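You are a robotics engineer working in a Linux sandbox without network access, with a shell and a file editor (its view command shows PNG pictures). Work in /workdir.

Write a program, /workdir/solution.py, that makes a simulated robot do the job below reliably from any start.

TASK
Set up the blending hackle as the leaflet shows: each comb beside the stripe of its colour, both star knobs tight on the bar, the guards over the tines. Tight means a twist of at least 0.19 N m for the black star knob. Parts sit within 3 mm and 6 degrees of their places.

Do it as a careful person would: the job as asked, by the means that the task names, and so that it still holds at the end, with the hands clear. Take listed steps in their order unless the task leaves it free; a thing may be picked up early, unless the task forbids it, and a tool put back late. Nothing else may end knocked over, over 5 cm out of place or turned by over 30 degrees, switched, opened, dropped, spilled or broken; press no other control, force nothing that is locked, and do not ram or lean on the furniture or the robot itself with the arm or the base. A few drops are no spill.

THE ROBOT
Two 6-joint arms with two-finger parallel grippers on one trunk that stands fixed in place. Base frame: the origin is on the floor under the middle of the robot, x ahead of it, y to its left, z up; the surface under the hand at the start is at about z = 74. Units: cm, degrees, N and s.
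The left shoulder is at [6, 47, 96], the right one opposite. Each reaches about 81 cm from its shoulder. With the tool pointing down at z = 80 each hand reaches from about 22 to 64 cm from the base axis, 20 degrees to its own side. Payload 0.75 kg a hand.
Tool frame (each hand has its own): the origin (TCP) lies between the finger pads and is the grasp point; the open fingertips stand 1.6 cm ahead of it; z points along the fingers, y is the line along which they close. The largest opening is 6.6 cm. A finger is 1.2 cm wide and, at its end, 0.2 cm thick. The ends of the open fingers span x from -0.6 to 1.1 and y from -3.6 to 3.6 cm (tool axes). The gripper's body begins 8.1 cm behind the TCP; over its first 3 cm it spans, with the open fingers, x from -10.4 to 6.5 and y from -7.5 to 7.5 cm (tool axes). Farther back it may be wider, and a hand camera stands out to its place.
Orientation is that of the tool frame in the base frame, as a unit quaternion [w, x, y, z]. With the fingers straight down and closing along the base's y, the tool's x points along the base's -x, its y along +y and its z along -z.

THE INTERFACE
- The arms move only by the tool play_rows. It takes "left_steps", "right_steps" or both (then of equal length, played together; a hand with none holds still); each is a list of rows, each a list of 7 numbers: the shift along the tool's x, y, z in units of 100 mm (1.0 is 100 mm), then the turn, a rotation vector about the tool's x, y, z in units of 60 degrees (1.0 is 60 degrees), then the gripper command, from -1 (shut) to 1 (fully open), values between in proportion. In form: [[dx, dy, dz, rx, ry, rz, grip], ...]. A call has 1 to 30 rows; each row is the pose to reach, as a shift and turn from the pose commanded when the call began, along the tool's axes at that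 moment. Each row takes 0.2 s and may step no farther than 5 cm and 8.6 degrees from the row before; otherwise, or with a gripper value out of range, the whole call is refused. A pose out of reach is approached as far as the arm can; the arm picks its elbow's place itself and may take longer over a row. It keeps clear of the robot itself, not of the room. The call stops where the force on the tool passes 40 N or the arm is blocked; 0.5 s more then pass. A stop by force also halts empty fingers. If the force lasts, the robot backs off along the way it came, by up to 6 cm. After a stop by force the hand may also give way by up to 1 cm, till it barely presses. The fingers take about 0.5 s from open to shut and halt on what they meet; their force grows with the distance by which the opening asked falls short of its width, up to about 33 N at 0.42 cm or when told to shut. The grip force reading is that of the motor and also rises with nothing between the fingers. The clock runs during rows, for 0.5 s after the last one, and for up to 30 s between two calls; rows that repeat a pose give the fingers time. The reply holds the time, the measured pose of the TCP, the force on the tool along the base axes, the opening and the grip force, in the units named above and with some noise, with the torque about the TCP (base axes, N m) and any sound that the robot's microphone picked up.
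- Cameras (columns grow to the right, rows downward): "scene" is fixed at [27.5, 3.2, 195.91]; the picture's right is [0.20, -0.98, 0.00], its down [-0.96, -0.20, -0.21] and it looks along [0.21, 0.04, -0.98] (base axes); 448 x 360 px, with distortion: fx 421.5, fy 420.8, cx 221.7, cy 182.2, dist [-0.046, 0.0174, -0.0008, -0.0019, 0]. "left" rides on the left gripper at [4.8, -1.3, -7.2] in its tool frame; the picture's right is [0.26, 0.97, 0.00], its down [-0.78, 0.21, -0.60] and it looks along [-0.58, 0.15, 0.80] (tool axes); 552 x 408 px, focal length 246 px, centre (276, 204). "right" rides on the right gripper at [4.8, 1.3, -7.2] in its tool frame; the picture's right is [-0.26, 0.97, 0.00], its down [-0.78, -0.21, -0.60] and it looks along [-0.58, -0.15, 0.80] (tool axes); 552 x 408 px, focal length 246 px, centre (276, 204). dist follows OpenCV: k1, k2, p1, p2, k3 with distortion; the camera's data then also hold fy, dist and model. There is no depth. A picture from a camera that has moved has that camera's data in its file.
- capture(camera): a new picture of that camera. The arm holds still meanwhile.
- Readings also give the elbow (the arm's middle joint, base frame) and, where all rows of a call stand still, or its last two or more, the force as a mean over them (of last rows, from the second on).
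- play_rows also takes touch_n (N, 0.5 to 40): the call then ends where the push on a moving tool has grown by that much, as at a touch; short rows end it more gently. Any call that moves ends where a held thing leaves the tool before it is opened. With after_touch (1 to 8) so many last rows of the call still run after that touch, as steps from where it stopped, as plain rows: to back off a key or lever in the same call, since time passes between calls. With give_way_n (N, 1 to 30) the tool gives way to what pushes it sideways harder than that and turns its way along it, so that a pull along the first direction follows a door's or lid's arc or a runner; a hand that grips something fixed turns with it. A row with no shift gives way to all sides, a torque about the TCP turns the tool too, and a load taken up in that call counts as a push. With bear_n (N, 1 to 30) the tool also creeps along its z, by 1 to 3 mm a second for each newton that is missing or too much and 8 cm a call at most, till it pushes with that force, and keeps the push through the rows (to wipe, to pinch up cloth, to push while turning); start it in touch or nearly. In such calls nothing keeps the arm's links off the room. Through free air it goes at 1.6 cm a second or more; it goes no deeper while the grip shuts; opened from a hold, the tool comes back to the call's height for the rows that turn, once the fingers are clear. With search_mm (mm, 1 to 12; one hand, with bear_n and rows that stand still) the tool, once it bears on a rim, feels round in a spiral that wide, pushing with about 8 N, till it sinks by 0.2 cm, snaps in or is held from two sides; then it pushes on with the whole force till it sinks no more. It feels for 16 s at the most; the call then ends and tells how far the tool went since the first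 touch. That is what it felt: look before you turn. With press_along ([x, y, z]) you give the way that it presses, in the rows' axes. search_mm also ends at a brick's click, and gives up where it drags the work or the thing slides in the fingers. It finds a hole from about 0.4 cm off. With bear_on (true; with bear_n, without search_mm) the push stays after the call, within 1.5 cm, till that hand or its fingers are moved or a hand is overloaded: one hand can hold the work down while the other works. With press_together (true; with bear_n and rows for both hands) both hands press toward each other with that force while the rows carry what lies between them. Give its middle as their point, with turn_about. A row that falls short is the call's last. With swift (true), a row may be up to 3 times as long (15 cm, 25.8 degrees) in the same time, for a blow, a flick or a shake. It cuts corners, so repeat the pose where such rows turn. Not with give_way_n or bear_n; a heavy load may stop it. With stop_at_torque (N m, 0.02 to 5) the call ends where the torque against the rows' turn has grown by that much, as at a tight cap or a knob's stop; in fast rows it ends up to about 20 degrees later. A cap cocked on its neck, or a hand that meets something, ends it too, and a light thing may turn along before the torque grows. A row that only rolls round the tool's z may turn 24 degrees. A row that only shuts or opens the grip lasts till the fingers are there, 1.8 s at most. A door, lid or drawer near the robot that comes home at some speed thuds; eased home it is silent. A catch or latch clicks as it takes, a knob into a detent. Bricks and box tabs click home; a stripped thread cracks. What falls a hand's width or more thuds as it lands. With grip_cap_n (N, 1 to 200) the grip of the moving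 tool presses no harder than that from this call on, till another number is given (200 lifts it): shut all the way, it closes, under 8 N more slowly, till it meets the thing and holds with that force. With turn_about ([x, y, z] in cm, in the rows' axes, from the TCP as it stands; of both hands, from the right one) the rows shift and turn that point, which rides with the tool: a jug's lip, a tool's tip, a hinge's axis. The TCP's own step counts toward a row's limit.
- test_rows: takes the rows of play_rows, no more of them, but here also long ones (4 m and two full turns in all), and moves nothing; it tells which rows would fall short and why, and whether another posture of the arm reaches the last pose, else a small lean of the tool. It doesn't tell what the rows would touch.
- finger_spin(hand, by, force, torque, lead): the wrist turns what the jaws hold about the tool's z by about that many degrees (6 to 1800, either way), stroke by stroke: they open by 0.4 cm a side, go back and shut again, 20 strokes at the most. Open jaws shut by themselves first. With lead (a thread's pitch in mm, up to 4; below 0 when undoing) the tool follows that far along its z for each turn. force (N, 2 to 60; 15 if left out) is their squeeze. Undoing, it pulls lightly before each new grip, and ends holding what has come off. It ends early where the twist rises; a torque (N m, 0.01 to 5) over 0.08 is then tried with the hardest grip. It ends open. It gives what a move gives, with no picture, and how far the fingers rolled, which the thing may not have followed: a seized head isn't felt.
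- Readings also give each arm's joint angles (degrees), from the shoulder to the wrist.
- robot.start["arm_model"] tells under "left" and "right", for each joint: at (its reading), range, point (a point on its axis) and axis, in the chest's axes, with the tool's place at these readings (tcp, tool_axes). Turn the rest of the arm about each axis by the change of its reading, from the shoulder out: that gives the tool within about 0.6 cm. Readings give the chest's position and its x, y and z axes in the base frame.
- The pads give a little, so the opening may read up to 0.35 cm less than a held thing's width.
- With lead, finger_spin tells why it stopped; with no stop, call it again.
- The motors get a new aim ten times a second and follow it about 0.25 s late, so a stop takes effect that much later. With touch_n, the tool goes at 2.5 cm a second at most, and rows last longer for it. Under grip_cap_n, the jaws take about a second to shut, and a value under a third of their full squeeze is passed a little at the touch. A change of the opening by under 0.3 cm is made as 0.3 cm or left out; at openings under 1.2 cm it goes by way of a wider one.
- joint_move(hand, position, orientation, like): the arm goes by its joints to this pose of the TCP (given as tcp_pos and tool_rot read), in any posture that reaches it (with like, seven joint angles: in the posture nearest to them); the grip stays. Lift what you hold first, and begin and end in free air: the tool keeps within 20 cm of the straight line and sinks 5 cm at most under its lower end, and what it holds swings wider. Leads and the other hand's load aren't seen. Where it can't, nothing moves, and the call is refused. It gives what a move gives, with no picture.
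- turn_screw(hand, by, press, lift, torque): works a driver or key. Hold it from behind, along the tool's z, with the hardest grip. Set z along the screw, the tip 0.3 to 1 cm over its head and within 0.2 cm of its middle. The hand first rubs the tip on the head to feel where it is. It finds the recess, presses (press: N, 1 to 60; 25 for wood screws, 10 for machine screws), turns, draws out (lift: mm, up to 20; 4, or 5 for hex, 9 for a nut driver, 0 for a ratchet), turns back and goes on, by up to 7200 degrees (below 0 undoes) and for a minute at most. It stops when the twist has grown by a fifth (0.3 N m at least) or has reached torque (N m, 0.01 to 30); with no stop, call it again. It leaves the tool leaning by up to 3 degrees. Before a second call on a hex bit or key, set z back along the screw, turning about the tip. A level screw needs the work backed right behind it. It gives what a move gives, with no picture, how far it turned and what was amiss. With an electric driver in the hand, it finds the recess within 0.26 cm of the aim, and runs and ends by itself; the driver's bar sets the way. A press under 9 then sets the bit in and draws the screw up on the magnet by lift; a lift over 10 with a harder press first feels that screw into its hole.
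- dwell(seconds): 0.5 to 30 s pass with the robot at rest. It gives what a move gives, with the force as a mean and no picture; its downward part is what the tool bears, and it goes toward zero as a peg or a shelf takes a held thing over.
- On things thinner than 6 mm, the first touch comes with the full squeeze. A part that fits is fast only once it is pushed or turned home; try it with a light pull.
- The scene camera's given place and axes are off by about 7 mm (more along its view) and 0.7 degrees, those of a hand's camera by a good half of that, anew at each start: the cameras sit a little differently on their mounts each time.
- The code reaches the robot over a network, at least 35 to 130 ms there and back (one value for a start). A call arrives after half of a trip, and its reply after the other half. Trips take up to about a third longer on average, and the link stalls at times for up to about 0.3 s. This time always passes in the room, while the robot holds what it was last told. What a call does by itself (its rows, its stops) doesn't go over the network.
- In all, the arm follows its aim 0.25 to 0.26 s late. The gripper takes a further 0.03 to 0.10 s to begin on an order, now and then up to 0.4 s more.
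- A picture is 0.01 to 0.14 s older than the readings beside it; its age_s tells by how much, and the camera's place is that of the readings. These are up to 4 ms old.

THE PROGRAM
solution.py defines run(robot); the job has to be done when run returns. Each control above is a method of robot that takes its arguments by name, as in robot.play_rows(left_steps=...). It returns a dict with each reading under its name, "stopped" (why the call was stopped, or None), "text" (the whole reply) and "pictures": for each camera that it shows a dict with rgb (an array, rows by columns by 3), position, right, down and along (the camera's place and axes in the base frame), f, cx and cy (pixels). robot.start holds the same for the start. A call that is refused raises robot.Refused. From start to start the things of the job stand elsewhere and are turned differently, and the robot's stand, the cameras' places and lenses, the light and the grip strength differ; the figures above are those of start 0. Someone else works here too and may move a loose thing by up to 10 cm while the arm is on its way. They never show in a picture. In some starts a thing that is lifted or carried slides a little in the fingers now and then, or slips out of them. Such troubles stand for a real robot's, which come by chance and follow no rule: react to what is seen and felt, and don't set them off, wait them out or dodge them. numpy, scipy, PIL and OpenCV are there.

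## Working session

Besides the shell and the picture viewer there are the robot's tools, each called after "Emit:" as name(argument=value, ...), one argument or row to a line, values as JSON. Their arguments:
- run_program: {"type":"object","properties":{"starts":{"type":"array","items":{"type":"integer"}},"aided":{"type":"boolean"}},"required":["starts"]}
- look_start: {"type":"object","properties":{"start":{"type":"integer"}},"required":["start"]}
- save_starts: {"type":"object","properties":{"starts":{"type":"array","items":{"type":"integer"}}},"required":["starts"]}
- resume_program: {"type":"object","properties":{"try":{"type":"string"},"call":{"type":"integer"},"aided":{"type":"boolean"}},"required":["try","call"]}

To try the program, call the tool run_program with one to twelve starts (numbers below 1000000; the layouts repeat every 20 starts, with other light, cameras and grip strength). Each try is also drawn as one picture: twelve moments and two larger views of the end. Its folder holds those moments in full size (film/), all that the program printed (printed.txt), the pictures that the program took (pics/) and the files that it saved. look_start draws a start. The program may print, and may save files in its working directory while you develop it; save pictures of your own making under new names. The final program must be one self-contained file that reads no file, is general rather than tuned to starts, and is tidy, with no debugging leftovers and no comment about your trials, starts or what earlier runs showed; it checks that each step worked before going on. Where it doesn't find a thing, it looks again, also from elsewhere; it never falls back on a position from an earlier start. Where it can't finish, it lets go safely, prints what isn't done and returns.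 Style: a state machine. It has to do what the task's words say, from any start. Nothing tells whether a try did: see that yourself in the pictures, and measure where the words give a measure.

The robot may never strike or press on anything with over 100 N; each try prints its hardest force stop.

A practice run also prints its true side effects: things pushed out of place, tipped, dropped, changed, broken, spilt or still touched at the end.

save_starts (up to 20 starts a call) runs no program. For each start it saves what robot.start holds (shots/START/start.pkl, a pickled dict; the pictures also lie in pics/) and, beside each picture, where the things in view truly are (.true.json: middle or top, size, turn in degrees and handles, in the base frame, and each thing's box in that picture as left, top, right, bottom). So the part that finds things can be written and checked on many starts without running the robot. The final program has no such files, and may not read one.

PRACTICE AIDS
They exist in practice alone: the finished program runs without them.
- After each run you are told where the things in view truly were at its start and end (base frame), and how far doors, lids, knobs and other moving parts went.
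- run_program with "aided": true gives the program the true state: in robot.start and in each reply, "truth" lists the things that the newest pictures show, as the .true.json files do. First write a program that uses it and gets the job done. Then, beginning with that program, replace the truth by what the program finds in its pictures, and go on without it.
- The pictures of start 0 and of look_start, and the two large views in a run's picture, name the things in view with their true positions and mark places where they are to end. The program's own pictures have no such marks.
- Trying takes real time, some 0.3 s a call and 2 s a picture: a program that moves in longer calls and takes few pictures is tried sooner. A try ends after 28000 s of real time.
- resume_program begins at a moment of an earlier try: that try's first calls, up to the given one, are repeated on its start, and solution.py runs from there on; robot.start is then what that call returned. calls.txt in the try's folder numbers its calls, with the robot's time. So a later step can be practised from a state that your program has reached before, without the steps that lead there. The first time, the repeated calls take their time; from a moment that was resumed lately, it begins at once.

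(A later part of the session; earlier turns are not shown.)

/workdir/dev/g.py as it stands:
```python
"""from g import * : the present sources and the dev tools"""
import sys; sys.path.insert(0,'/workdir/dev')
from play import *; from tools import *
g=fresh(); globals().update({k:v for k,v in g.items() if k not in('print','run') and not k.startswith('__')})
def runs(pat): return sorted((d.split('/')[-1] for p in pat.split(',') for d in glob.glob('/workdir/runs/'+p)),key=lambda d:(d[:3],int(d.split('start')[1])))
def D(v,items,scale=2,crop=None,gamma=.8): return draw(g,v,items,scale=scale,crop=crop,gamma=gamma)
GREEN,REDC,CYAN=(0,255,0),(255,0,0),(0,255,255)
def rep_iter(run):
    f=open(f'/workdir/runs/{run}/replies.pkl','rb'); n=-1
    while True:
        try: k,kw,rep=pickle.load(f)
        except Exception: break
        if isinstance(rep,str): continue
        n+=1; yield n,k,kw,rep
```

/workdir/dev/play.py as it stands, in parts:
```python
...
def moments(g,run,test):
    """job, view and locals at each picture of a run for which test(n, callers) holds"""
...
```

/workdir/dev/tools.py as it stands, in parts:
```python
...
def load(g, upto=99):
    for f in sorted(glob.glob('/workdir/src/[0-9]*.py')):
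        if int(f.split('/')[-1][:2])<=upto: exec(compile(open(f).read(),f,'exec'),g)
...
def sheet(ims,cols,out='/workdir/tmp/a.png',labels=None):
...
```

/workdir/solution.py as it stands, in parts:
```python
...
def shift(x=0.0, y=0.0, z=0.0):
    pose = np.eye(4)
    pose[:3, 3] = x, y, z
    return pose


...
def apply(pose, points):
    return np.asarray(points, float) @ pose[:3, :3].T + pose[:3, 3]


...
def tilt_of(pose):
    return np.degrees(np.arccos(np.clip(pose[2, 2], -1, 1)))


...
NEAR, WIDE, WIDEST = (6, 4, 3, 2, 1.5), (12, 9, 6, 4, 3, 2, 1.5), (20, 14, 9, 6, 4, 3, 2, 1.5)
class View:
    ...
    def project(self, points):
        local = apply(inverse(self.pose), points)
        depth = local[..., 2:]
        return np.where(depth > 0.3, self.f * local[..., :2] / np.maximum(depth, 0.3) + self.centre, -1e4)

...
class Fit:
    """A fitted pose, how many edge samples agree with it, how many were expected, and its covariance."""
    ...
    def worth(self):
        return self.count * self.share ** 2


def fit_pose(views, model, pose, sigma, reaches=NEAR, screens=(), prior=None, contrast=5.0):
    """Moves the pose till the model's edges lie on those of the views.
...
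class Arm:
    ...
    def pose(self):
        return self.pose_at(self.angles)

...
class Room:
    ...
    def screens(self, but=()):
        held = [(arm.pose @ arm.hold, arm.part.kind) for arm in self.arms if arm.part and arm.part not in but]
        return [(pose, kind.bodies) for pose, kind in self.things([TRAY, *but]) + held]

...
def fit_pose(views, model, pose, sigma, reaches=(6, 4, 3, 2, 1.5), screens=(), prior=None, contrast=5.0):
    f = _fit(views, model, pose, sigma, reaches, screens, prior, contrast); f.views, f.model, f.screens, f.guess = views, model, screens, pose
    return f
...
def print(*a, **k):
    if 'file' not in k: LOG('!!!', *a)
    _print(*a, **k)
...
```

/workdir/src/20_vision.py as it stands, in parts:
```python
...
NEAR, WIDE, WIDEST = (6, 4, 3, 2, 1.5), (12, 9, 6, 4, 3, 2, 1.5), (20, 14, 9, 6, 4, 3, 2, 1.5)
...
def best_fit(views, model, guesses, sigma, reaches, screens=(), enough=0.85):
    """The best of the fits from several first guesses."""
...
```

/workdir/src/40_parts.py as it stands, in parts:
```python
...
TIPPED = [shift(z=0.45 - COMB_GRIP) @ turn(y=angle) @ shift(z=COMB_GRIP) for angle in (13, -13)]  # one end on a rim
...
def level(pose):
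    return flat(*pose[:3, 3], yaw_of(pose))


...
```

View /workdir/runs/040_start418/film.png

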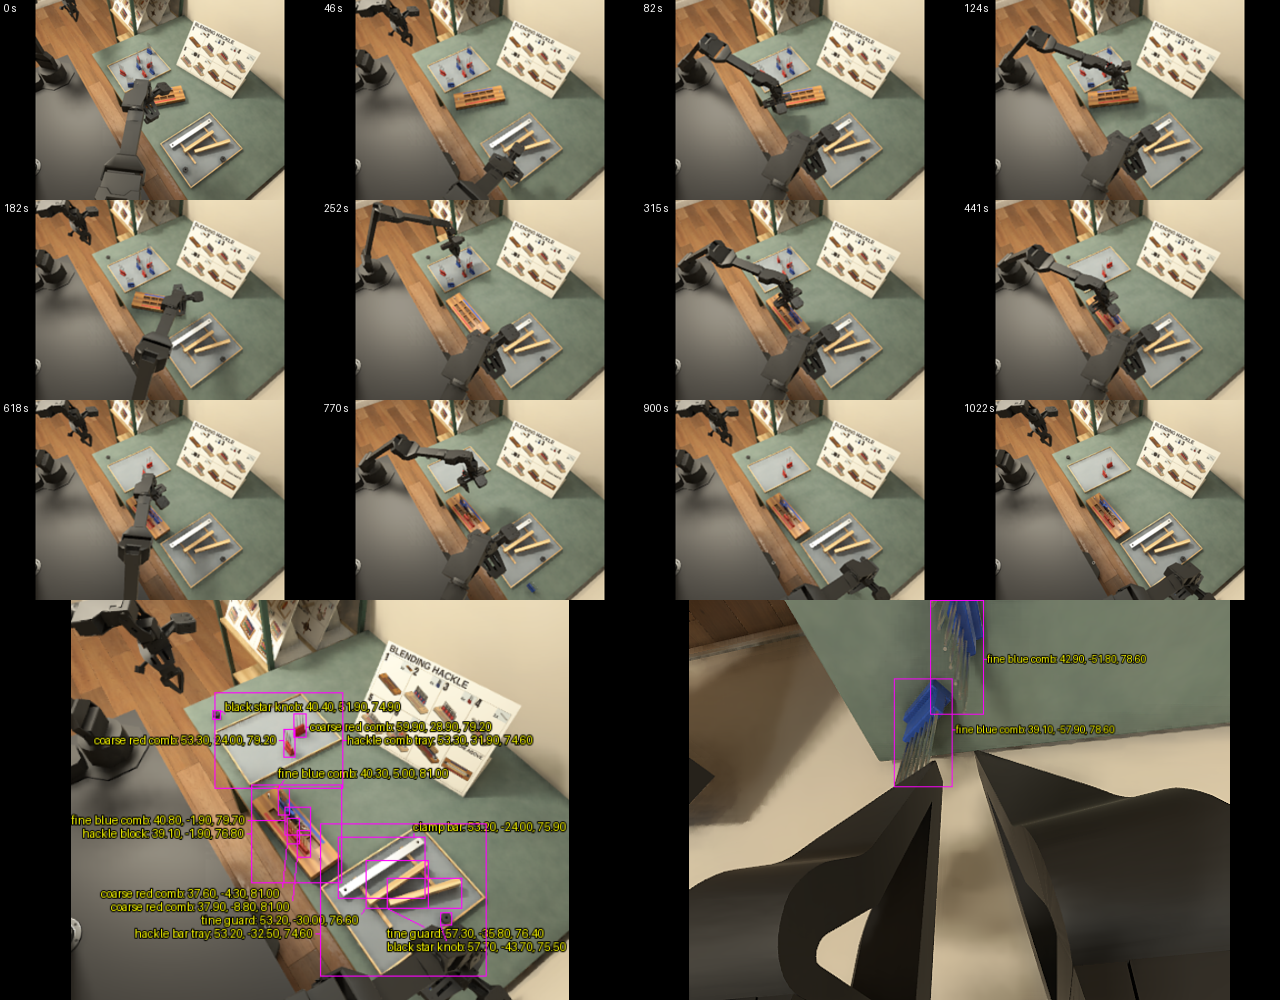

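```bash
cd /workdir && sed -n '/=== COMB #268/,/=== RECOVER/p' runs/040_start418/log.txt | grep -v "see_block" | cut -c1-150 | head -60; for s in 400 407; do echo $s; grep -B400 "does not go into" runs/040_start$s/log.txt | tac | sed '/=== COMB/q' | tac | grep -E "sight|see_held|aim|===" | cut -c1-130 | head -14; done
```

```text
=== COMB #268 t446 real 528
    #269 t450 l rows 13 tip [52.62 24.75 85.72] miss [0.01 0.06 0.07] lean 6 w 3.98 F [0.4, -0.2, 3.7] 
  sight #270l share 0.94 n 44 red comb [52.74 25.64 81.21] yaw 88 tilt 12 off [ 1.42 -0.13 -0.1  -0.01 11.88 -2.9 ]
    #271 t452 l rows 7 tip [52.87 26.99 85.35] miss [ 0.1  -0.01 -0.  ] lean 18 w 3.98 F [1.0, -0.2, 3.8] 
  sight #272l share 0.95 n 55 red comb [52.77 25.43 81.12] yaw 88 tilt 12 off [-0.18 -0.05 -0.13  0.56 -0.25  0.36]
    #273 grip l 1.6 -> 1.58 0.1
    #274 t456 l rows 7 tip [52.7  25.17 81.02] miss [-0.08 -0.23  0.04] lean 18 w 1.58 F [2.1, -1.2, 3.5] 
    #275 grip l 0.0 -> 0.18 33.3
    #276 t458 l rows 5 tip [52.54 25.23 83.48] miss [-0.21  0.05 -0.49] lean 18 w 0.18 F [0.9, -0.2, -5.3] 
  see_held #277l share 0.95 n 69 red comb moved [ 0.   -0.01  0.02 -0.02 -0.19 -0.24]
    #278 t463 l rows 20 tip [36.98  0.56 94.44] miss [0.18 0.11 0.15] lean 6 w 0.18 F [-9.8, 13.7, -4.1] 
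  see_held #279l share 1.00 n 38 red comb moved [ 0.01 -0.01  0.01 -0.12 -0.24 -0.34]
  aim #279l  MISS [ 0.13  0.64 11.54]
    #280 t466 l rows 9 tip [36.97 -0.12 85.41] miss [ 0.12 -0.06  0.32] lean 7 w 0.18 F [1.1, -1.0, 2.7] 
  see_held #281l share 1.00 n 53 red comb moved [ 0.01 -0.01 -0.01 -0.1  -0.31 -0.19]
  aim #281l  MISS [ 0.19 -0.06  2.55]
    #282 t468 l rows 4 tip [36.79 -0.06 84.39] miss [-0.05  0.02  0.02] lean 6 w 0.18 F [-0.1, 0.8, 2.9] 
  see_held #283l share 1.00 n 57 red comb moved [ 0.01 -0.   -0.05 -0.17 -0.24 -0.16]
  aim #283l  MISS [-0.05 -0.02  1.49]
    #284 t470 l rows 6 tip [36.99 -0.07 83.44] miss [ 0.14 -0.05  0.74] lean 7 w 0.18 F [0.7, -0.3, 12.7] push [  5.02  -8.01 -10.88] twist 0.01
    #285 t471 l rows 4 tip [36.9   0.02 84.74] miss [ 0.05  0.04 -0.26] lean 6 w 0.18 F [3.7, -4.6, -5.0] 
  see_held #286l share 1.00 n 56 red comb moved [ 0.01  0.01 -0.04 -0.04 -0.25 -0.27]
  aim #286l  MISS [0.05 0.06 1.9 ]
    #287 t472 l rows 2 tip [36.91  0.04 84.41] miss [0.07 0.08 0.07] lean 6 w 0.18 F [-4.0, 5.5, 1.2] 
  see_held #288l share 0.98 n 56 red comb moved [ 0.   -0.   -0.01 -0.05 -0.17 -0.13]
  aim #288l  MISS [0.05 0.15 1.51]
    #289 t474 l rows 2 tip [36.85 -0.06 84.32] miss [-0.01  0.05 -0.08] lean 6 w 0.18 F [-8.3, 11.5, -0.3] 
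  see_held #290l share 1.00 n 57 red comb moved [ 0.01 -0.01 -0.   -0.04 -0.26  0.07]
  aim #290l  MISS [-0.    0.02  1.47]
    #291 t476 l rows 6 tip [37.   -0.08 83.44] miss [ 0.16 -0.03  0.79] lean 7 w 0.18 F [1.9, -0.5, 13.1] push [  5.37  -8.65 -11.54] twist 0.01
    #292 t477 l rows 4 tip [36.79  0.   84.7 ] miss [-0.04  0.06 -0.26] lean 6 w 0.18 F [1.6, -2.9, -5.4] 
  see_held #293l share 0.98 n 55 red comb moved [ 0.01 -0.01 -0.01 -0.08 -0.25  0.01]
  aim #293l  MISS [-0.06  0.04  1.83]
    #294 t478 l rows 2 tip [36.79 -0.12 84.6 ] miss [-0.06 -0.1   0.23] lean 6 w 0.18 F [-0.3, 1.6, 2.2] 
  see_held #295l share 0.98 n 55 red comb moved [ 0.01 -0.01 -0.01 -0.1  -0.3  -0.1 ]
  aim #295l  MISS [-0.01 -0.07  1.75]
    #296 t481 l rows 6 tip [37.01 -0.08 83.42] miss [ 0.2  -0.05  0.77] lean 7 w 0.18 F [2.5, -3.1, 14.9] push [  4.8   -7.8  -11.15] twist 0.02
    #297 t482 l rows 4 tip [36.81  0.02 84.8 ] miss [-0.    0.06 -0.15] lean 6 w 0.18 F [1.4, -0.9, -5.5] 
  see_held #298l share 0.98 n 55 red comb moved [ 0.01 -0.01 -0.03 -0.15 -0.28 -0.37]
  aim #298l  MISS [-0.04 -0.03  1.91]
    #299 t483 l rows 2 tip [36.84  0.   84.67] miss [ 0.01 -0.07  0.28] lean 7 w 0.18 F [9.6, -14.1, -1.6] 
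  see_held #300l share 1.00 n 56 red comb moved [ 0.01 -0.01 -0.01 -0.12 -0.3  -0.12]
  aim #300l  MISS [ 0.01 -0.1   1.8 ]
    #301 t485 l rows 2 tip [36.85  0.02 84.43] miss [ 0.02 -0.05  0.06] lean 7 w 0.18 F [-5.8, 7.3, 1.1] 
  see_held #302l share 1.00 n 57 red comb moved [ 0.01 -0.   -0.03 -0.12 -0.16 -0.41]
  aim #302l  MISS [-0.01  0.03  1.47]
    #303 t487 l rows 6 tip [36.94 -0.06 83.43] miss [ 0.07 -0.02  0.68] lean 7 w 0.18 F [-0.3, 0.6, 9.7] push [ 3.36 -5.34 -7.01] twist 0.01
    #304 t488 l rows 4 tip [36.79 -0.06 84.95] miss [-0.08 -0.02 -0.11] lean 6 w 0.18 F [3.7, -3.5, -4.0] 
  see_held #305l share 1.00 n 55 red comb moved [ 0.01 -0.01 -0.02 -0.13 -0.25 -0.48]
  aim #305l  MISS [ 0.08 -0.03  2.1 ]
    #306 t490 l rows 3 tip [36.81 -0.12 84.68] miss [ 0.09 -0.09  0.32] lean 6 w 0.18 F [2.5, -1.6, 4.3] 
  see_held #307l share 0.98 n 54 red comb moved [ 0.01 -0.   -0.04 -0.17 -0.17 -0.4 ]
  aim #307l  MISS [ 0.08 -0.06  1.74]
    #308 t492 l rows 6 tip [36.95 -0.05 83.45] miss [0.2  0.01 0.7 ] lean 7 w 0.18 F [4.4, -3.2, 12.8] push [ 3.76 -6.37 -8.76] twist 0.07
    #309 t493 l rows 4 tip [36.79  0.03 84.77] miss [ 0.04  0.09 -0.28] lean 6 w 0.18 F [2.2, -2.0, -5.2] 
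  see_held #310l share 0.95 n 53 red comb moved [ 0.01 -0.02 -0.02 -0.27 -0.24 -0.21]
  aim #310l  MISS [-0.09  0.16  1.88]
    #311 t494 l rows 2 tip [36.86 -0.09 84.54] miss [0.01 0.02 0.15] lean 6 w 0.18 F [-2.7, 6.8, 1.5] 
  see_held #312l share 0.98 n 55 red comb moved [ 0.01 -0.01 -0.02 -0.18 -0.21 -0.23]
  aim #312l  MISS [0.01 0.05 1.67]
400
=== COMB #200 t358 real 456
  sight #202l share 0.90 n 45 blue comb [65.2  26.83 81.18] yaw 86 tilt 13 off [ 1.28  0.47  0.2  -2.54 12.44 -2.72]
  sight #204l share 0.89 n 47 blue comb [65.32 26.72 81.09] yaw 87 tilt 13 off [-0.08 -0.13 -0.12  1.66  0.38  0.71]
  see_held #209l share 0.95 n 72 blue comb moved [-0.02 -0.01  0.04  0.11  0.13 -0.31]
  see_held #211l share 0.94 n 33 blue comb moved [-0.01 -0.02  0.07  0.07 -0.13 -0.08]
  aim #211l  MISS [ 0.03  0.62 11.48]
  see_held #213l share 0.98 n 57 blue comb moved [-0.01 -0.01  0.11  0.27 -0.2  -0.37]
  aim #213l  MISS [0.04 0.13 2.34]
  see_held #215l share 0.93 n 54 blue comb moved [-0.   -0.    0.08  0.2  -0.14 -0.33]
  aim #215l  MISS [ 0.1  -0.05  1.6 ]
  see_held #218l share 0.98 n 55 blue comb moved [-0.01 -0.    0.11  0.34 -0.21 -0.65]
  aim #218l  MISS [ 0.   -0.04  2.01]
  see_held #220l share 0.93 n 56 blue comb moved [ 0.   -0.    0.1   0.28 -0.25 -0.33]
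  aim #220l  MISS [0.05 0.04 1.55]
407
=== COMB #138 t258 real 359
  sight #140l share 0.90 n 55 blue comb [51.57 32.37 81.16] yaw 41 tilt 12 off [ -1.6    0.04  -0.15  -1.22 -12.21   5.79]
  sight #142l share 0.96 n 51 blue comb [51.72 32.37 80.97] yaw 41 tilt 12 off [ 0.07 -0.1  -0.21  0.63  0.52  0.24]
  see_held #147l share 0.91 n 70 blue comb moved [ 0.09  0.02  0.05  0.03 -1.42 -0.17]
  see_held #149l share 0.84 n 43 blue comb moved [ 0.08  0.03  0.01  0.17 -1.23 -0.15]
  aim #149l  MISS [ 0.34  0.27 11.32]
  see_held #151l share 1.00 n 61 blue comb moved [ 0.06  0.02  0.2  -0.39 -0.72 -0.49]
  aim #151l  MISS [0.03 0.14 2.54]
  see_held #153l share 1.00 n 66 blue comb moved [ 0.06  0.03  0.17 -0.28 -0.78 -0.27]
  aim #153l  MISS [-0.09  0.09  1.34]
  see_held #155l share 1.00 n 63 blue comb moved [ 0.06  0.02  0.19 -0.41 -0.73 -0.46]
  aim #155l  MISS [ 0.   -0.01  1.55]
  see_held #158l share 1.00 n 60 blue comb moved [ 0.06  0.01  0.2  -0.5  -0.61 -0.77]
  aim #158l  MISS [ 0.03 -0.1   2.05]
```

```bash
cd /workdir && grep -hE "sight.*comb.* tilt ([5-9]|[1-9][0-9]) " runs/033_*/log.txt runs/032_*/log.txt 2>/dev/null | cut -c1-130 | head -20; echo; grep -E "sight.*comb.* tilt ([5-9]|[1-9][0-9]) " runs/040_*/log.txt | cut -c14-150; diff <(sed -n '/^class Kind/,/^class KnobKind/p' src_v6/40_parts.py) <(sed -n '/^class Kind/,/^class KnobKind/p' src/40_parts.py); sed -n '/^def draw/,/^def /p' dev/tools.py | head -30
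```

```text
t400/log.txt:  sight #202l share 0.90 n 45 blue comb [65.2  26.83 81.18] yaw 86 tilt 13 off [ 1.28  0.47  0.2  -2.54 12.44 -2.72]
t400/log.txt:  sight #204l share 0.89 n 47 blue comb [65.32 26.72 81.09] yaw 87 tilt 13 off [-0.08 -0.13 -0.12  1.66  0.38  0.71]
t406/log.txt:  sight #120l share 0.88 n 42 blue comb [51.24 35.92 81.  ] yaw 30 tilt 11 off [ -1.12   0.23  -0.06   0.41 -10.6   -0.58]
t406/log.txt:  sight #122l share 0.90 n 47 blue comb [51.23 36.13 80.9 ] yaw 31 tilt 10 off [ 0.07  0.19 -0.12 -1.61  0.46  0.63]
t407/log.txt:  sight #140l share 0.90 n 55 blue comb [51.57 32.37 81.16] yaw 41 tilt 12 off [ -1.6    0.04  -0.15  -1.22 -12.21   5.79]
t407/log.txt:  sight #142l share 0.96 n 51 blue comb [51.72 32.37 80.97] yaw 41 tilt 12 off [ 0.07 -0.1  -0.21  0.63  0.52  0.24]
t418/log.txt:  sight #189l share 0.95 n 36 blue comb [57.74 24.49 80.92] yaw 95 tilt 11 off [ 2.36 -0.07 -0.62 -0.88 10.83 -4.71]
t418/log.txt:  sight #191l share 0.96 n 52 blue comb [58.02 24.24 80.53] yaw 95 tilt 11 off [-0.2  -0.24 -0.43  1.85 -0.25 -0.02]
t418/log.txt:  sight #270l share 0.94 n 44 red comb [52.74 25.64 81.21] yaw 88 tilt 12 off [ 1.42 -0.13 -0.1  -0.01 11.88 -2.9 ]
t418/log.txt:  sight #272l share 0.95 n 55 red comb [52.77 25.43 81.12] yaw 88 tilt 12 off [-0.18 -0.05 -0.13  0.56 -0.25  0.36]
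t418/log.txt:  sight #398r share 0.69 n 22 blue comb [41.22 -5.13 83.41] yaw 89 tilt 14 off [  0.32  -0.1    0.07  -1.6  -13.96  -6.45]
t418/log.txt:  sight #478r share 0.00 n 1 blue comb [ 39.12 -52.22  83.03] yaw -132 tilt 13 off [ -1.56  -0.71   0.27  -0.71 -12.97   4.0
10a11
>     sure_far = sure_near = 0.55  # the share of its edges that has to be found, in a survey and from before it
15c16
<         self.seated_model = model
---
>         self.seated_model, self.forms = model, [self]
65a67,71
>         fit.kind = self
>         return fit
> 
>     def reconsider(self, view, fit, guess, screens):
>         """The fit, or a better one if the thing has fallen over."""
def draw(g, view, items, scale=2, crop=None, rot=True, gamma=1.0):
    """items: (pose, rows or model, colour)"""
    cv2=g['cv2']
    im=cv2.resize((255*(np.clip(view.rgb,0,255)/255)**gamma).astype('u1'),None,fx=scale,fy=scale,interpolation=cv2.INTER_CUBIC)
    allp=[]
    for it in items:
        pose,model,col=it[:3]; screens=it[3] if len(it)>3 else ()
        rows=model(g['apply'](g['inverse'](pose),view.eye)) if callable(model) else np.array(model,float)
        P=g['apply'](pose,rows[:,:3])
        if callable(model): P=P[view.shows(P,screens)]
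        px=view.project(P); allp.append(px)
        for u in (px+.5)*scale-.5:
            if abs(u).max()<5000: cv2.circle(im,(int(u[0]*16),int(u[1]*16)),int(16*(1 if scale<4 else 1.5)),col,-1,cv2.LINE_AA,4)
    if crop is not None:
        if np.isscalar(crop):
            c=np.vstack(allp).mean(0) if len(np.vstack(allp)) else view.centre; crop=(c[0],c[1],crop,crop)
        w,h=int(crop[2]*scale),int(crop[3]*scale)
        im=cv2.getRectSubPix(im,(w,h),(float(round(crop[0]*scale)),float(round(crop[1]*scale))))
    return im[::-1,::-1].copy() if rot else im
def sheet(ims,cols,out='/workdir/tmp/a.png',labels=None):
```

```bash
cd /workdir && diff <(sed -n '/    def sight/,/    def lookalikes/p' src_v6/70_hands.py) <(sed -n '/    def sight/,/    def lookalikes/p' src/70_hands.py); grep -n "CLOSE" src_v6/*.py | cut -c1-140; grep -hE "sight.*comb" runs/033_start300/log.txt | head -3 | cut -c1-130;  grep -hE "sight #.*off" runs/033_*/log.txt runs/03[012]_*/log.txt | grep -E "tilt ([5-9]|[1-9][0-9]) " | cut -c1-130 | head -30
```

```text
5c5
<         fit = kind.fit(view, part.pose, CLOSE, screens)
---
>         fit = kind.fit(view, part.pose, WIDEST, screens)
10,14c10,11
<         if fit.share < 0.85 and kind.falls:
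<             near = fit.pose if fit.share > 0.3 else part.pose
<             fit = max([fit, *(kind.fit(view, kind.lying(near, fall), WIDE, screens, 2)
<                               for fall in [np.eye(4), *kind.falls])], key=Fit.worth)
<         if fit.share < 0.55 or fit.count < 15:
---
>         fit = kind.reconsider(view, fit, part.pose, screens)
>         if fit.share < kind.sure_near or fit.count < 15:
15a13,15
>         if fit.kind is not kind:
>             part.kind, part.pose = fit.kind, fit.pose
>             raise Rethink(f"the {kind.name} lies otherwise than it seemed")
34c34
<             if toppled(before) != toppled(part.pose):
---
>             if abs(tilt_of(before) - tilt_of(part.pose)) > 16:
40c40,42
<         self.move_over(goals, [shift(z=3), shift()], 1.2)
---
>         across = next(iter(goals.values()))[:3, 1]
>         upward = np.cross(across, np.cross([0, 0, 1], across))
>         self.move_over(goals, [shift(*3 * upward), shift()], 1.2)
42c44,45
<             self.move_over(goals, [shift()], 0.4)
---
>             landed = {arm: arm.pose for arm in choices if arm.reply[arm.name + "_contact_force"][2] > 18}
>             self.move_over(goals | landed, [shift()], 0.4, free=not landed)
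src_v6/50_room.py:140:        self.bare = cv2.morphologyEx(self.bare, cv2.MORPH_CLOSE, disc(1 / GROUND.cell))
src_v6/70_hands.py:6:CLOSE = (20, 14, *WIDE[1:])  # the reaches of a fit from that near
src_v6/70_hands.py:117:        fit = kind.fit(view, part.pose, CLOSE, screens)
  sight #102l share 0.94 n 64 blue comb [44.42 27.27 80.88] yaw 83 tilt 3 off [-0.29 -0.08  0.01  2.51 -1.04 -0.85]
  sight #122l share 0.88 n 56 blue comb [56.64 34.25 80.94] yaw 128 tilt 1 off [-1.47 -0.08 -0.63 -0.23  0.89  0.01]
  sight #144l share 0.99 n 66 blue comb [68.17 36.6  81.16] yaw 62 tilt 1 off [ 0.02  0.03 -0.12 -0.69  0.08  4.41]
  sight #503r share 0.91 n 49 knob [ 33.67 -48.15  75.31] yaw -179 tilt 90 off [  -0.26   -0.67   -1.06   38.66  102.8  -102.55]
  sight #505r share 0.79 n 49 knob [ 33.67 -48.16  75.18] yaw 2 tilt 92 off [ 0.05 -0.12  0.    1.69  1.49 10.52]
  sight #19r share 0.61 n 46 knob [ 47.75 -46.79  75.79] yaw -90 tilt 46 off [  0.51  -0.01  -0.55  11.57  47.49 -71.48]
  sight #21r share 0.54 n 45 knob [ 47.81 -46.92  76.06] yaw -14 tilt 44 off [-0.09  0.04  0.28 -3.71  0.74 -2.36]
  sight #465r share 0.79 n 56 knob [ 47.81 -46.89  75.74] yaw 39 tilt 44 off [ 0.08  0.18  0.1  -1.47  4.61  2.55]
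  sight #533r share 0.59 n 36 knob [ 43.22 -50.73  75.76] yaw -171 tilt 46 off [  0.42  -0.01  -0.65 -27.12  45.47 -96.71]
  sight #535r share 0.74 n 49 knob [ 43.28 -50.54  75.84] yaw -51 tilt 44 off [ -0.11   0.17  -0.08  -2.61  -0.91 -11.09]
  sight #33l share 0.03 n 2 knob [28.55  1.93 75.96] yaw -128 tilt 47 off [  0.09  -0.11  -0.08 -13.22  49.81 -84.67]
```

```bash
cd /workdir && grep -n "TIPPED" src_v5/*.py src_v6/*.py src_v6b/*.py src/*.py | cut -c1-200; grep -c TIPPED runs/033_start300/solution.py runs/033_start300/*.py 2>/dev/null
```

```text
src_v6/40_parts.py:73:TIPPED = [shift(z=0.45 - COMB_GRIP) @ turn(y=angle) @ shift(z=COMB_GRIP) for angle in (13, -13)]  # one end on a rim
src_v6/40_parts.py:315:                         [turn(z=25), turn(z=-25), *TIPPED], 0.17, 0.2, (0.12, 0.07, 0.12, 0.7, 1.5, 1))
src_v6b/40_parts.py:73:TIPPED = [shift(z=0.45 - COMB_GRIP) @ turn(y=angle) @ shift(z=COMB_GRIP) for angle in (13, -13)]  # one end on a rim
src_v6b/40_parts.py:315:                         [turn(z=25), turn(z=-25), *TIPPED], 0.17, 0.2, (0.12, 0.07, 0.12, 0.7, 1.5, 1))
src/40_parts.py:74:TIPPED = [shift(z=0.45 - COMB_GRIP) @ turn(y=angle) @ shift(z=COMB_GRIP) for angle in (13, -13)]  # one end on a rim
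src/40_parts.py:390:                         [turn(z=25), turn(z=-25), *TIPPED], 0.17, 0.2, (0.12, 0.07, 0.12, 0.7, 1.5, 1))
runs/033_start300/solution.py:2
runs/033_start300/solution.py:2
```

```bash
cd /workdir && diff <(sed -n '/^class CombKind/,/^BLOCK = /p' runs/033_start300/solution.py) <(sed -n '/^class CombKind/,/^BLOCK = /p' src/40_parts.py); diff <(sed -n '/    def fit(self/,/return fit/p' runs/033_start300/solution.py) <(sed -n '/    def fit(self/,/return fit/p' src/40_parts.py); cat > tmp/g1.py <<'EOF'
import sys; sys.path.insert(0,'/workdir/dev')
from g import *
ims=[]
for run,N in (('040_start418',(189,270,272)),('040_start400',(202,)),('040_start407',(140,)),('040_start406',(120,))):
  for j,v,loc in moments(g,run,lambda n,c:n in N):
    p=loc['part']; k=p.kind; sc=j.screens([p]); sg=[1.5,1.5,.7,3,3,20]
    start=level(p.pose@shift(z=-6.25))@shift(z=6.25)
    fs=[fit_pose([v],k.model,start@var,sg,WIDEST,sc) for var in k.variants]
    print(run,v.n,p.pose[:3,3].round(1),' | '.join('%.2f %d w%.0f t%.0f'%(f.share,f.count,f.worth(),tilt_of(f.pose)) for f in fs))
    a=max(fs[:3],key=Fit.worth); b=max(fs[3:],key=Fit.worth)
    c=v.project(apply(a.pose,[0,0,-4]))
    ims.append(D(v,[(a.pose,k.model,GREEN,sc),(b.pose,k.model,CYAN,sc)],3,(c[0],c[1],140,130)))
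sheet(ims,3)
EOF
python tmp/g1.py
```

```text
7a8
>         fit.kind = self
040_start418 189 [58.1 22.1 81.5] 0.22 15 w1 t0 | 0.23 17 w1 t1 | 0.26 19 w1 t1 | 0.95 36 w32 t11 | 0.21 14 w1 t13
040_start418 270 [52.6 24.2 81.3] 0.89 47 w37 t1 | 0.89 47 w37 t1 | 0.89 47 w37 t1 | 0.94 44 w39 t12 | 0.77 47 w28 t12
040_start418 272 [52.7 25.6 81.2] 0.96 64 w58 t0 | 0.96 64 w58 t0 | 0.96 64 w58 t0 | 0.95 54 w48 t13 | 0.87 60 w45 t12
040_start400 202 [65.6 25.5 81. ] 0.84 47 w33 t1 | 0.82 46 w31 t1 | 0.86 48 w35 t1 | 0.90 45 w36 t13 | 0.76 52 w30 t12
040_start407 140 [52.9 33.3 81.3] 0.87 58 w43 t1 | 0.85 57 w41 t1 | 0.86 57 w43 t2 | 0.69 52 w25 t13 | 0.90 55 w45 t12
040_start406 120 [52.3 36.3 81.1] 0.86 43 w32 t2 | 0.86 43 w32 t2 | 0.84 41 w29 t2 | 0.71 46 w23 t13 | 0.88 42 w32 t11
```

View /workdir/tmp/a.png

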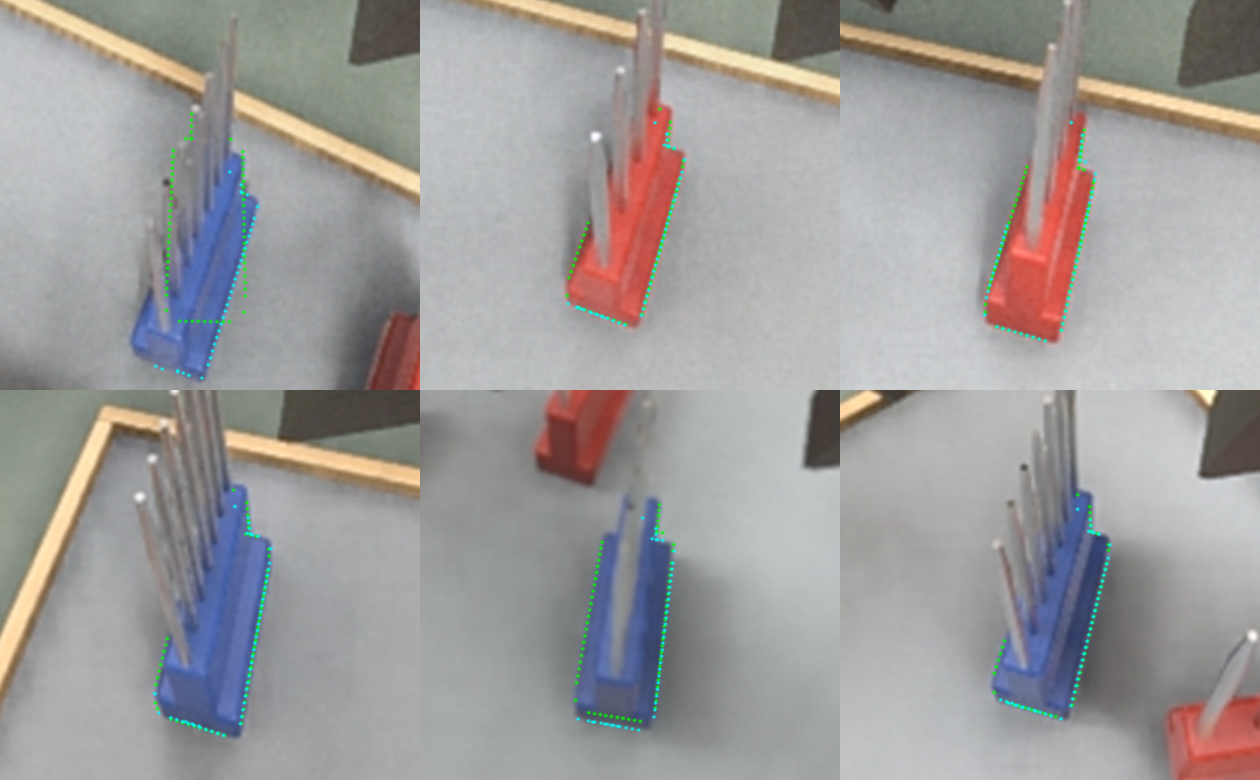

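```bash
cd /workdir && ls runs/040_start418 runs/030_* -d | head -3; ls runs/040_start418 | head -20; python - <<'EOF'
import glob,json,os
for f in sorted(glob.glob('/workdir/shots/*/pics/*scene*.true.json')+glob.glob('/workdir/shots/*/*scene*.true.json')):
    T=json.load(open(f)); T=T.get('things',T) if isinstance(T,dict) else T
    for t in T:
        if 'comb' in t['name'] and 'tray' not in t['name'] and (t.get('tilt',0)>2): print(f[9:40],t['name'],t.get('centre'),t.get('tilt'))
EOF
grep -lE "sight.*comb.* tilt ([6-9]|[1-9][0-9]) " runs/0[0-3]*/log.txt; grep -E "^!!! comb" runs/02[4-9]*/log.txt runs/03*/log.txt | cut -c1-150
```

```text
runs/030_start216
runs/040_start418
calls.txt
film
film.png
log.txt
pics
printed.txt
replies.pkl
solution.py
states.pkl
views.pkl
runs/024_start13/log.txt
runs/024_start0/log.txt:!!! comb: the blue comb is not seen in the fingers
runs/024_start0/log.txt:!!! comb: the red comb does not go into its place
runs/024_start0/log.txt:!!! comb: the red comb is not where it was
runs/024_start13/log.txt:!!! comb: the blue comb is not seen in the fingers
runs/024_start13/log.txt:!!! comb: the blue comb does not sit in its place
runs/024_start13/log.txt:!!! comb: the blue comb is not seen in the fingers
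runs/024_start3/log.txt:!!! comb: the fingers can't get at the blue comb
runs/024_start3/log.txt:!!! comb: the fingers can't get at the blue comb
runs/024_start3/log.txt:!!! comb: the fingers can't get at the blue comb
runs/024_start3/log.txt:!!! comb: the fingers can't get at the blue comb
runs/025_start104/log.txt:!!! comb: something is in the left hand's way
runs/025_start115/log.txt:!!! comb: the left arm was stopped: stopped in row 8 (left hand): the force on the tool passed its limit at 44 N (the readin
runs/025_start116/log.txt:!!! comb: something is in the left hand's way
runs/025_start117/log.txt:!!! comb: something is in the left hand's way
runs/028_start215/log.txt:!!! comb: the left hand can't reach there
runs/028_start217/log.txt:!!! comb: the blue comb does not sit in its place
runs/033_start314/log.txt:!!! comb: the fingers can't get at the red comb
```

```bash
cd /workdir && ls -d runs/029* runs/03[0-2]*; grep -E "^(=== (COMB|SURV)|!!!)|sight|LOWER|CONFIRM" runs/028_start217/log.txt | cut -c1-150 | head -24; grep -E "sight.*comb" runs/033_start317/log.txt | cut -c1-150; python - <<'EOF'
import glob,json
f=sorted(glob.glob('/workdir/shots/17/**/*.true.json',recursive=True))[:1]
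for x in f:
    T=json.load(open(x)); T=T.get('things',T) if isinstance(T,dict) else T
    for t in T:
        if 'comb' in t['name']: print({k:v for k,v in t.items() if k in('name','centre','middle','yaw','tilt')})
EOF
```

```text
runs/029_start216
runs/030_start216
runs/031_start216
runs/032_start216
=== SURVEY #0 t0 real 0
  sight #19r share 0.96 n 68 knob [ 37.34 -50.6   76.41] yaw 20 tilt 1 off [ 0.09 -0.04  0.07  0.94  0.27  2.15]
  sight #33l share 1.00 n 72 knob [37.15  2.1  75.93] yaw 61 tilt 1 off [-0.14  0.34 -0.21 -0.56  0.72  0.46]
=== COMB #98 t186 real 276
  sight #100l share 0.99 n 67 blue comb [53.25 26.25 80.8 ] yaw 94 tilt 1 off [ 0.04  0.14 -0.52  0.96  0.23 -2.05]
  lower   LOWER blue comb attempt 0 [ 0.08 -0.01  0.05]
  seated #123l share 1.00 n 67 CONFIRM blue comb True denials 0 views 1 [ 0.    0.01 -0.01  0.03 -0.02  0.04]
=== COMB #123 t219 real 320
  sight #125l share 0.98 n 61 blue comb [50.36 19.46 80.99] yaw 72 tilt 1 off [ 0.04  0.08  0.05  0.98  0.06 -1.26]
  lower   LOWER blue comb attempt 0 [ 0.12 -0.11  0.45]
  seated #141l share 1.00 n 68 CONFIRM blue comb True denials 0 views 1 [-0.02 -0.03  0.01 -0.07  0.06  0.18]
=== COMB #141 t245 real 352
  sight #143l share 0.94 n 51 blue comb [68.33 33.58 81.08] yaw 99 tilt 1 off [ 0.21  0.17  0.06 -0.28  0.76 -2.75]
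  lower   LOWER blue comb attempt 0 [ 0.03 -0.06 -0.07]
  seated #159l share 1.00 n 67 CONFIRM blue comb True denials 0 views 1 [-0.02 -0.01  0.   -0.01  0.08  0.16]
=== COMB #159 t273 real 384
  sight #161l share 0.90 n 52 blue comb [66.53 23.05 80.46] yaw 122 tilt 1 off [-0.16 -0.02 -0.5   0.9   0.48 -1.31]
  lower   LOWER blue comb attempt 0 [ 0.26 -0.17  0.24]
  seated #186l share 0.55 n 30 CONFIRM blue comb False denials 2 views 2 [ 0.   -0.02  0.   -0.09 -0.   -0.18]
!!! comb: the blue comb does not sit in its place
=== SURVEY #186 t309 real 434
  seated #205r share 1.00 n 64 CONFIRM blue comb True denials 0 views 1 [ 0.01  0.   -0.    0.05 -0.03 -0.15]
  seated #205r share 0.86 n 25 CONFIRM blue comb True denials 0 views 1 [-0.01 -0.03 -0.01 -0.08  0.05 -0.1 ]
  seated #205r share 0.84 n 21 CONFIRM blue comb True denials 0 views 1 [-0.   -0.03 -0.   -0.08  0.01 -0.05]
  sight #102l share 0.94 n 66 blue comb [53.35 26.04 80.93] yaw 94 tilt 0 off [-0.15  0.14 -0.45  0.16 -0.41 -0.76]
  sight #120l share 0.92 n 56 blue comb [50.53 19.25 80.84] yaw 72 tilt 1 off [-0.11  0.08 -0.12  1.35  0.57 -0.4 ]
  sight #154l share 0.87 n 48 blue comb [68.38 33.31 81.51] yaw 99 tilt 0 off [  0.21   0.36   0.25   0.    -0.47 -16.02]
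  sight #172l share 0.88 n 50 blue comb [66.68 22.79 80.66] yaw 122 tilt 1 off [-0.35  0.04 -0.61 -0.34  0.62 -1.19]
  sight #192l share 1.00 n 69 red comb [47.92 28.51 81.08] yaw 66 tilt 1 off [ 0.11 -0.21 -0.09  0.74  0.62 -0.82]
  sight #210l share 0.95 n 59 red comb [57.12 33.87 80.98] yaw 14 tilt 2 off [ 0.15  0.04 -0.29 -1.5  -0.85 -0.1 ]
  sight #228l share 0.96 n 54 red comb [60.35 27.27 81.09] yaw 115 tilt 1 off [-0.12 -0.28 -0.2   0.45  0.33  0.69]
  sight #257l share 0.98 n 57 red comb [57.43 18.32 81.27] yaw 94 tilt 0 off [-0.07 -0.08  0.24  0.04  0.05 -1.7 ]
{'name': 'fine blue comb', 'centre': [68.4, 33.2, 79.2], 'yaw': -82.0, 'tilt': 0}
{'name': 'fine blue comb', 'centre': [53.4, 26.2, 79.2], 'yaw': -86.0, 'tilt': 0}
{'name': 'fine blue comb', 'centre': [50.4, 19.3, 79.2], 'yaw': -108.0, 'tilt': 0}
{'name': 'fine blue comb', 'centre': [66.4, 22.8, 79.2], 'yaw': -58.0, 'tilt': 0}
{'name': 'coarse red comb', 'centre': [60.0, 27.2, 79.2], 'yaw': 115.0, 'tilt': 0}
{'name': 'coarse red comb', 'centre': [56.9, 33.6, 79.2], 'yaw': 14.0, 'tilt': 0}
{'name': 'coarse red comb', 'centre': [57.2, 18.2, 79.2], 'yaw': -86.0, 'tilt': 0}
{'name': 'coarse red comb', 'centre': [47.7, 28.5, 79.2], 'yaw': 66.0, 'tilt': 0}
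```

```bash
cd /workdir && grep -E "sight.*comb.* tilt ([5-9]|[1-9][0-9]) " runs/024_start13/log.txt | cut -c1-150; grep -E "^!!!" runs/024_start3/log.txt runs/024_start0/log.txt | cut -c1-120 | head -8; cat > tmp/g2.py <<'EOF'
import sys; sys.path.insert(0,'/workdir/dev')
from g import *
# ratio of tipped to upright worth in all comb sights
import collections
R=[]
for run in runs('040*,033*'):
  for j,v,loc in moments(g,run,lambda n,c:c[0]=='sight' and 'comb' in c):
    p=loc['part']
    if p is None: continue
    k=p.kind; sc=j.screens([p]); sg=[1.5,1.5,.7,3,3,20]
    start=level(p.pose@shift(z=-6.25))@shift(z=6.25)
    a=best_fit([v],k.model,[start@x for x in k.variants[:3]],sg,WIDEST,sc,.9)
    if a.share<.7: print(run,v.n,'poor %.2f'%a.share); continue
    b=best_fit([v],k.model,[level(a.pose)@x for x in TIPPED],sg,NEAR,sc,1)
    R.append((b.worth()/a.worth(),a.share,run[-3:],v.n))
R.sort(reverse=True); print(len(R),[(round(a,2),round(b,2),c,d) for a,b,c,d in R[:10]])
EOF
timeout 560 python tmp/g2.py
```

```text
  sight #531l share 0.76 n 58 blue comb [60.46 47.2  83.91] yaw 73 tilt 6 off [-0.31 -0.98  3.04  6.    2.15  0.22]
  sight #533l share 0.78 n 51 blue comb [60.69 47.11 84.17] yaw 72 tilt 5 off [-0.03 -0.22  0.28 -1.12 -0.12 -0.13]
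runs/024_start3/log.txt:!!! comb: the fingers can't get at the blue comb
runs/024_start3/log.txt:!!! comb: the fingers can't get at the blue comb
runs/024_start3/log.txt:!!! comb: the fingers can't get at the blue comb
runs/024_start3/log.txt:!!! comb: the fingers can't get at the blue comb
runs/024_start0/log.txt:!!! comb: the blue comb is not seen in the fingers
runs/024_start0/log.txt:!!! comb: the red comb does not go into its place
runs/024_start0/log.txt:!!! comb: the red comb is not where it was
runs/024_start0/log.txt:!!! choose: no red comb is to be seen
040_start418 189 poor 0.26
040_start418 398 poor 0.69
040_start418 478 poor 0.00
040_start418 504 poor 0.01
202 [(1.21, 0.96, '416', 102), (1.21, 0.98, '412', 215), (1.2, 0.97, '412', 196), (1.19, 1.0, '416', 244), (1.16, 0.95, '312', 135), (1.12, 1.0, '416', 222), (1.07, 0.96, '408', 148), (1.05, 0.97, '313', 164), (1.05, 0.99, '400', 181), (1.04, 0.89, '418', 270)]
```

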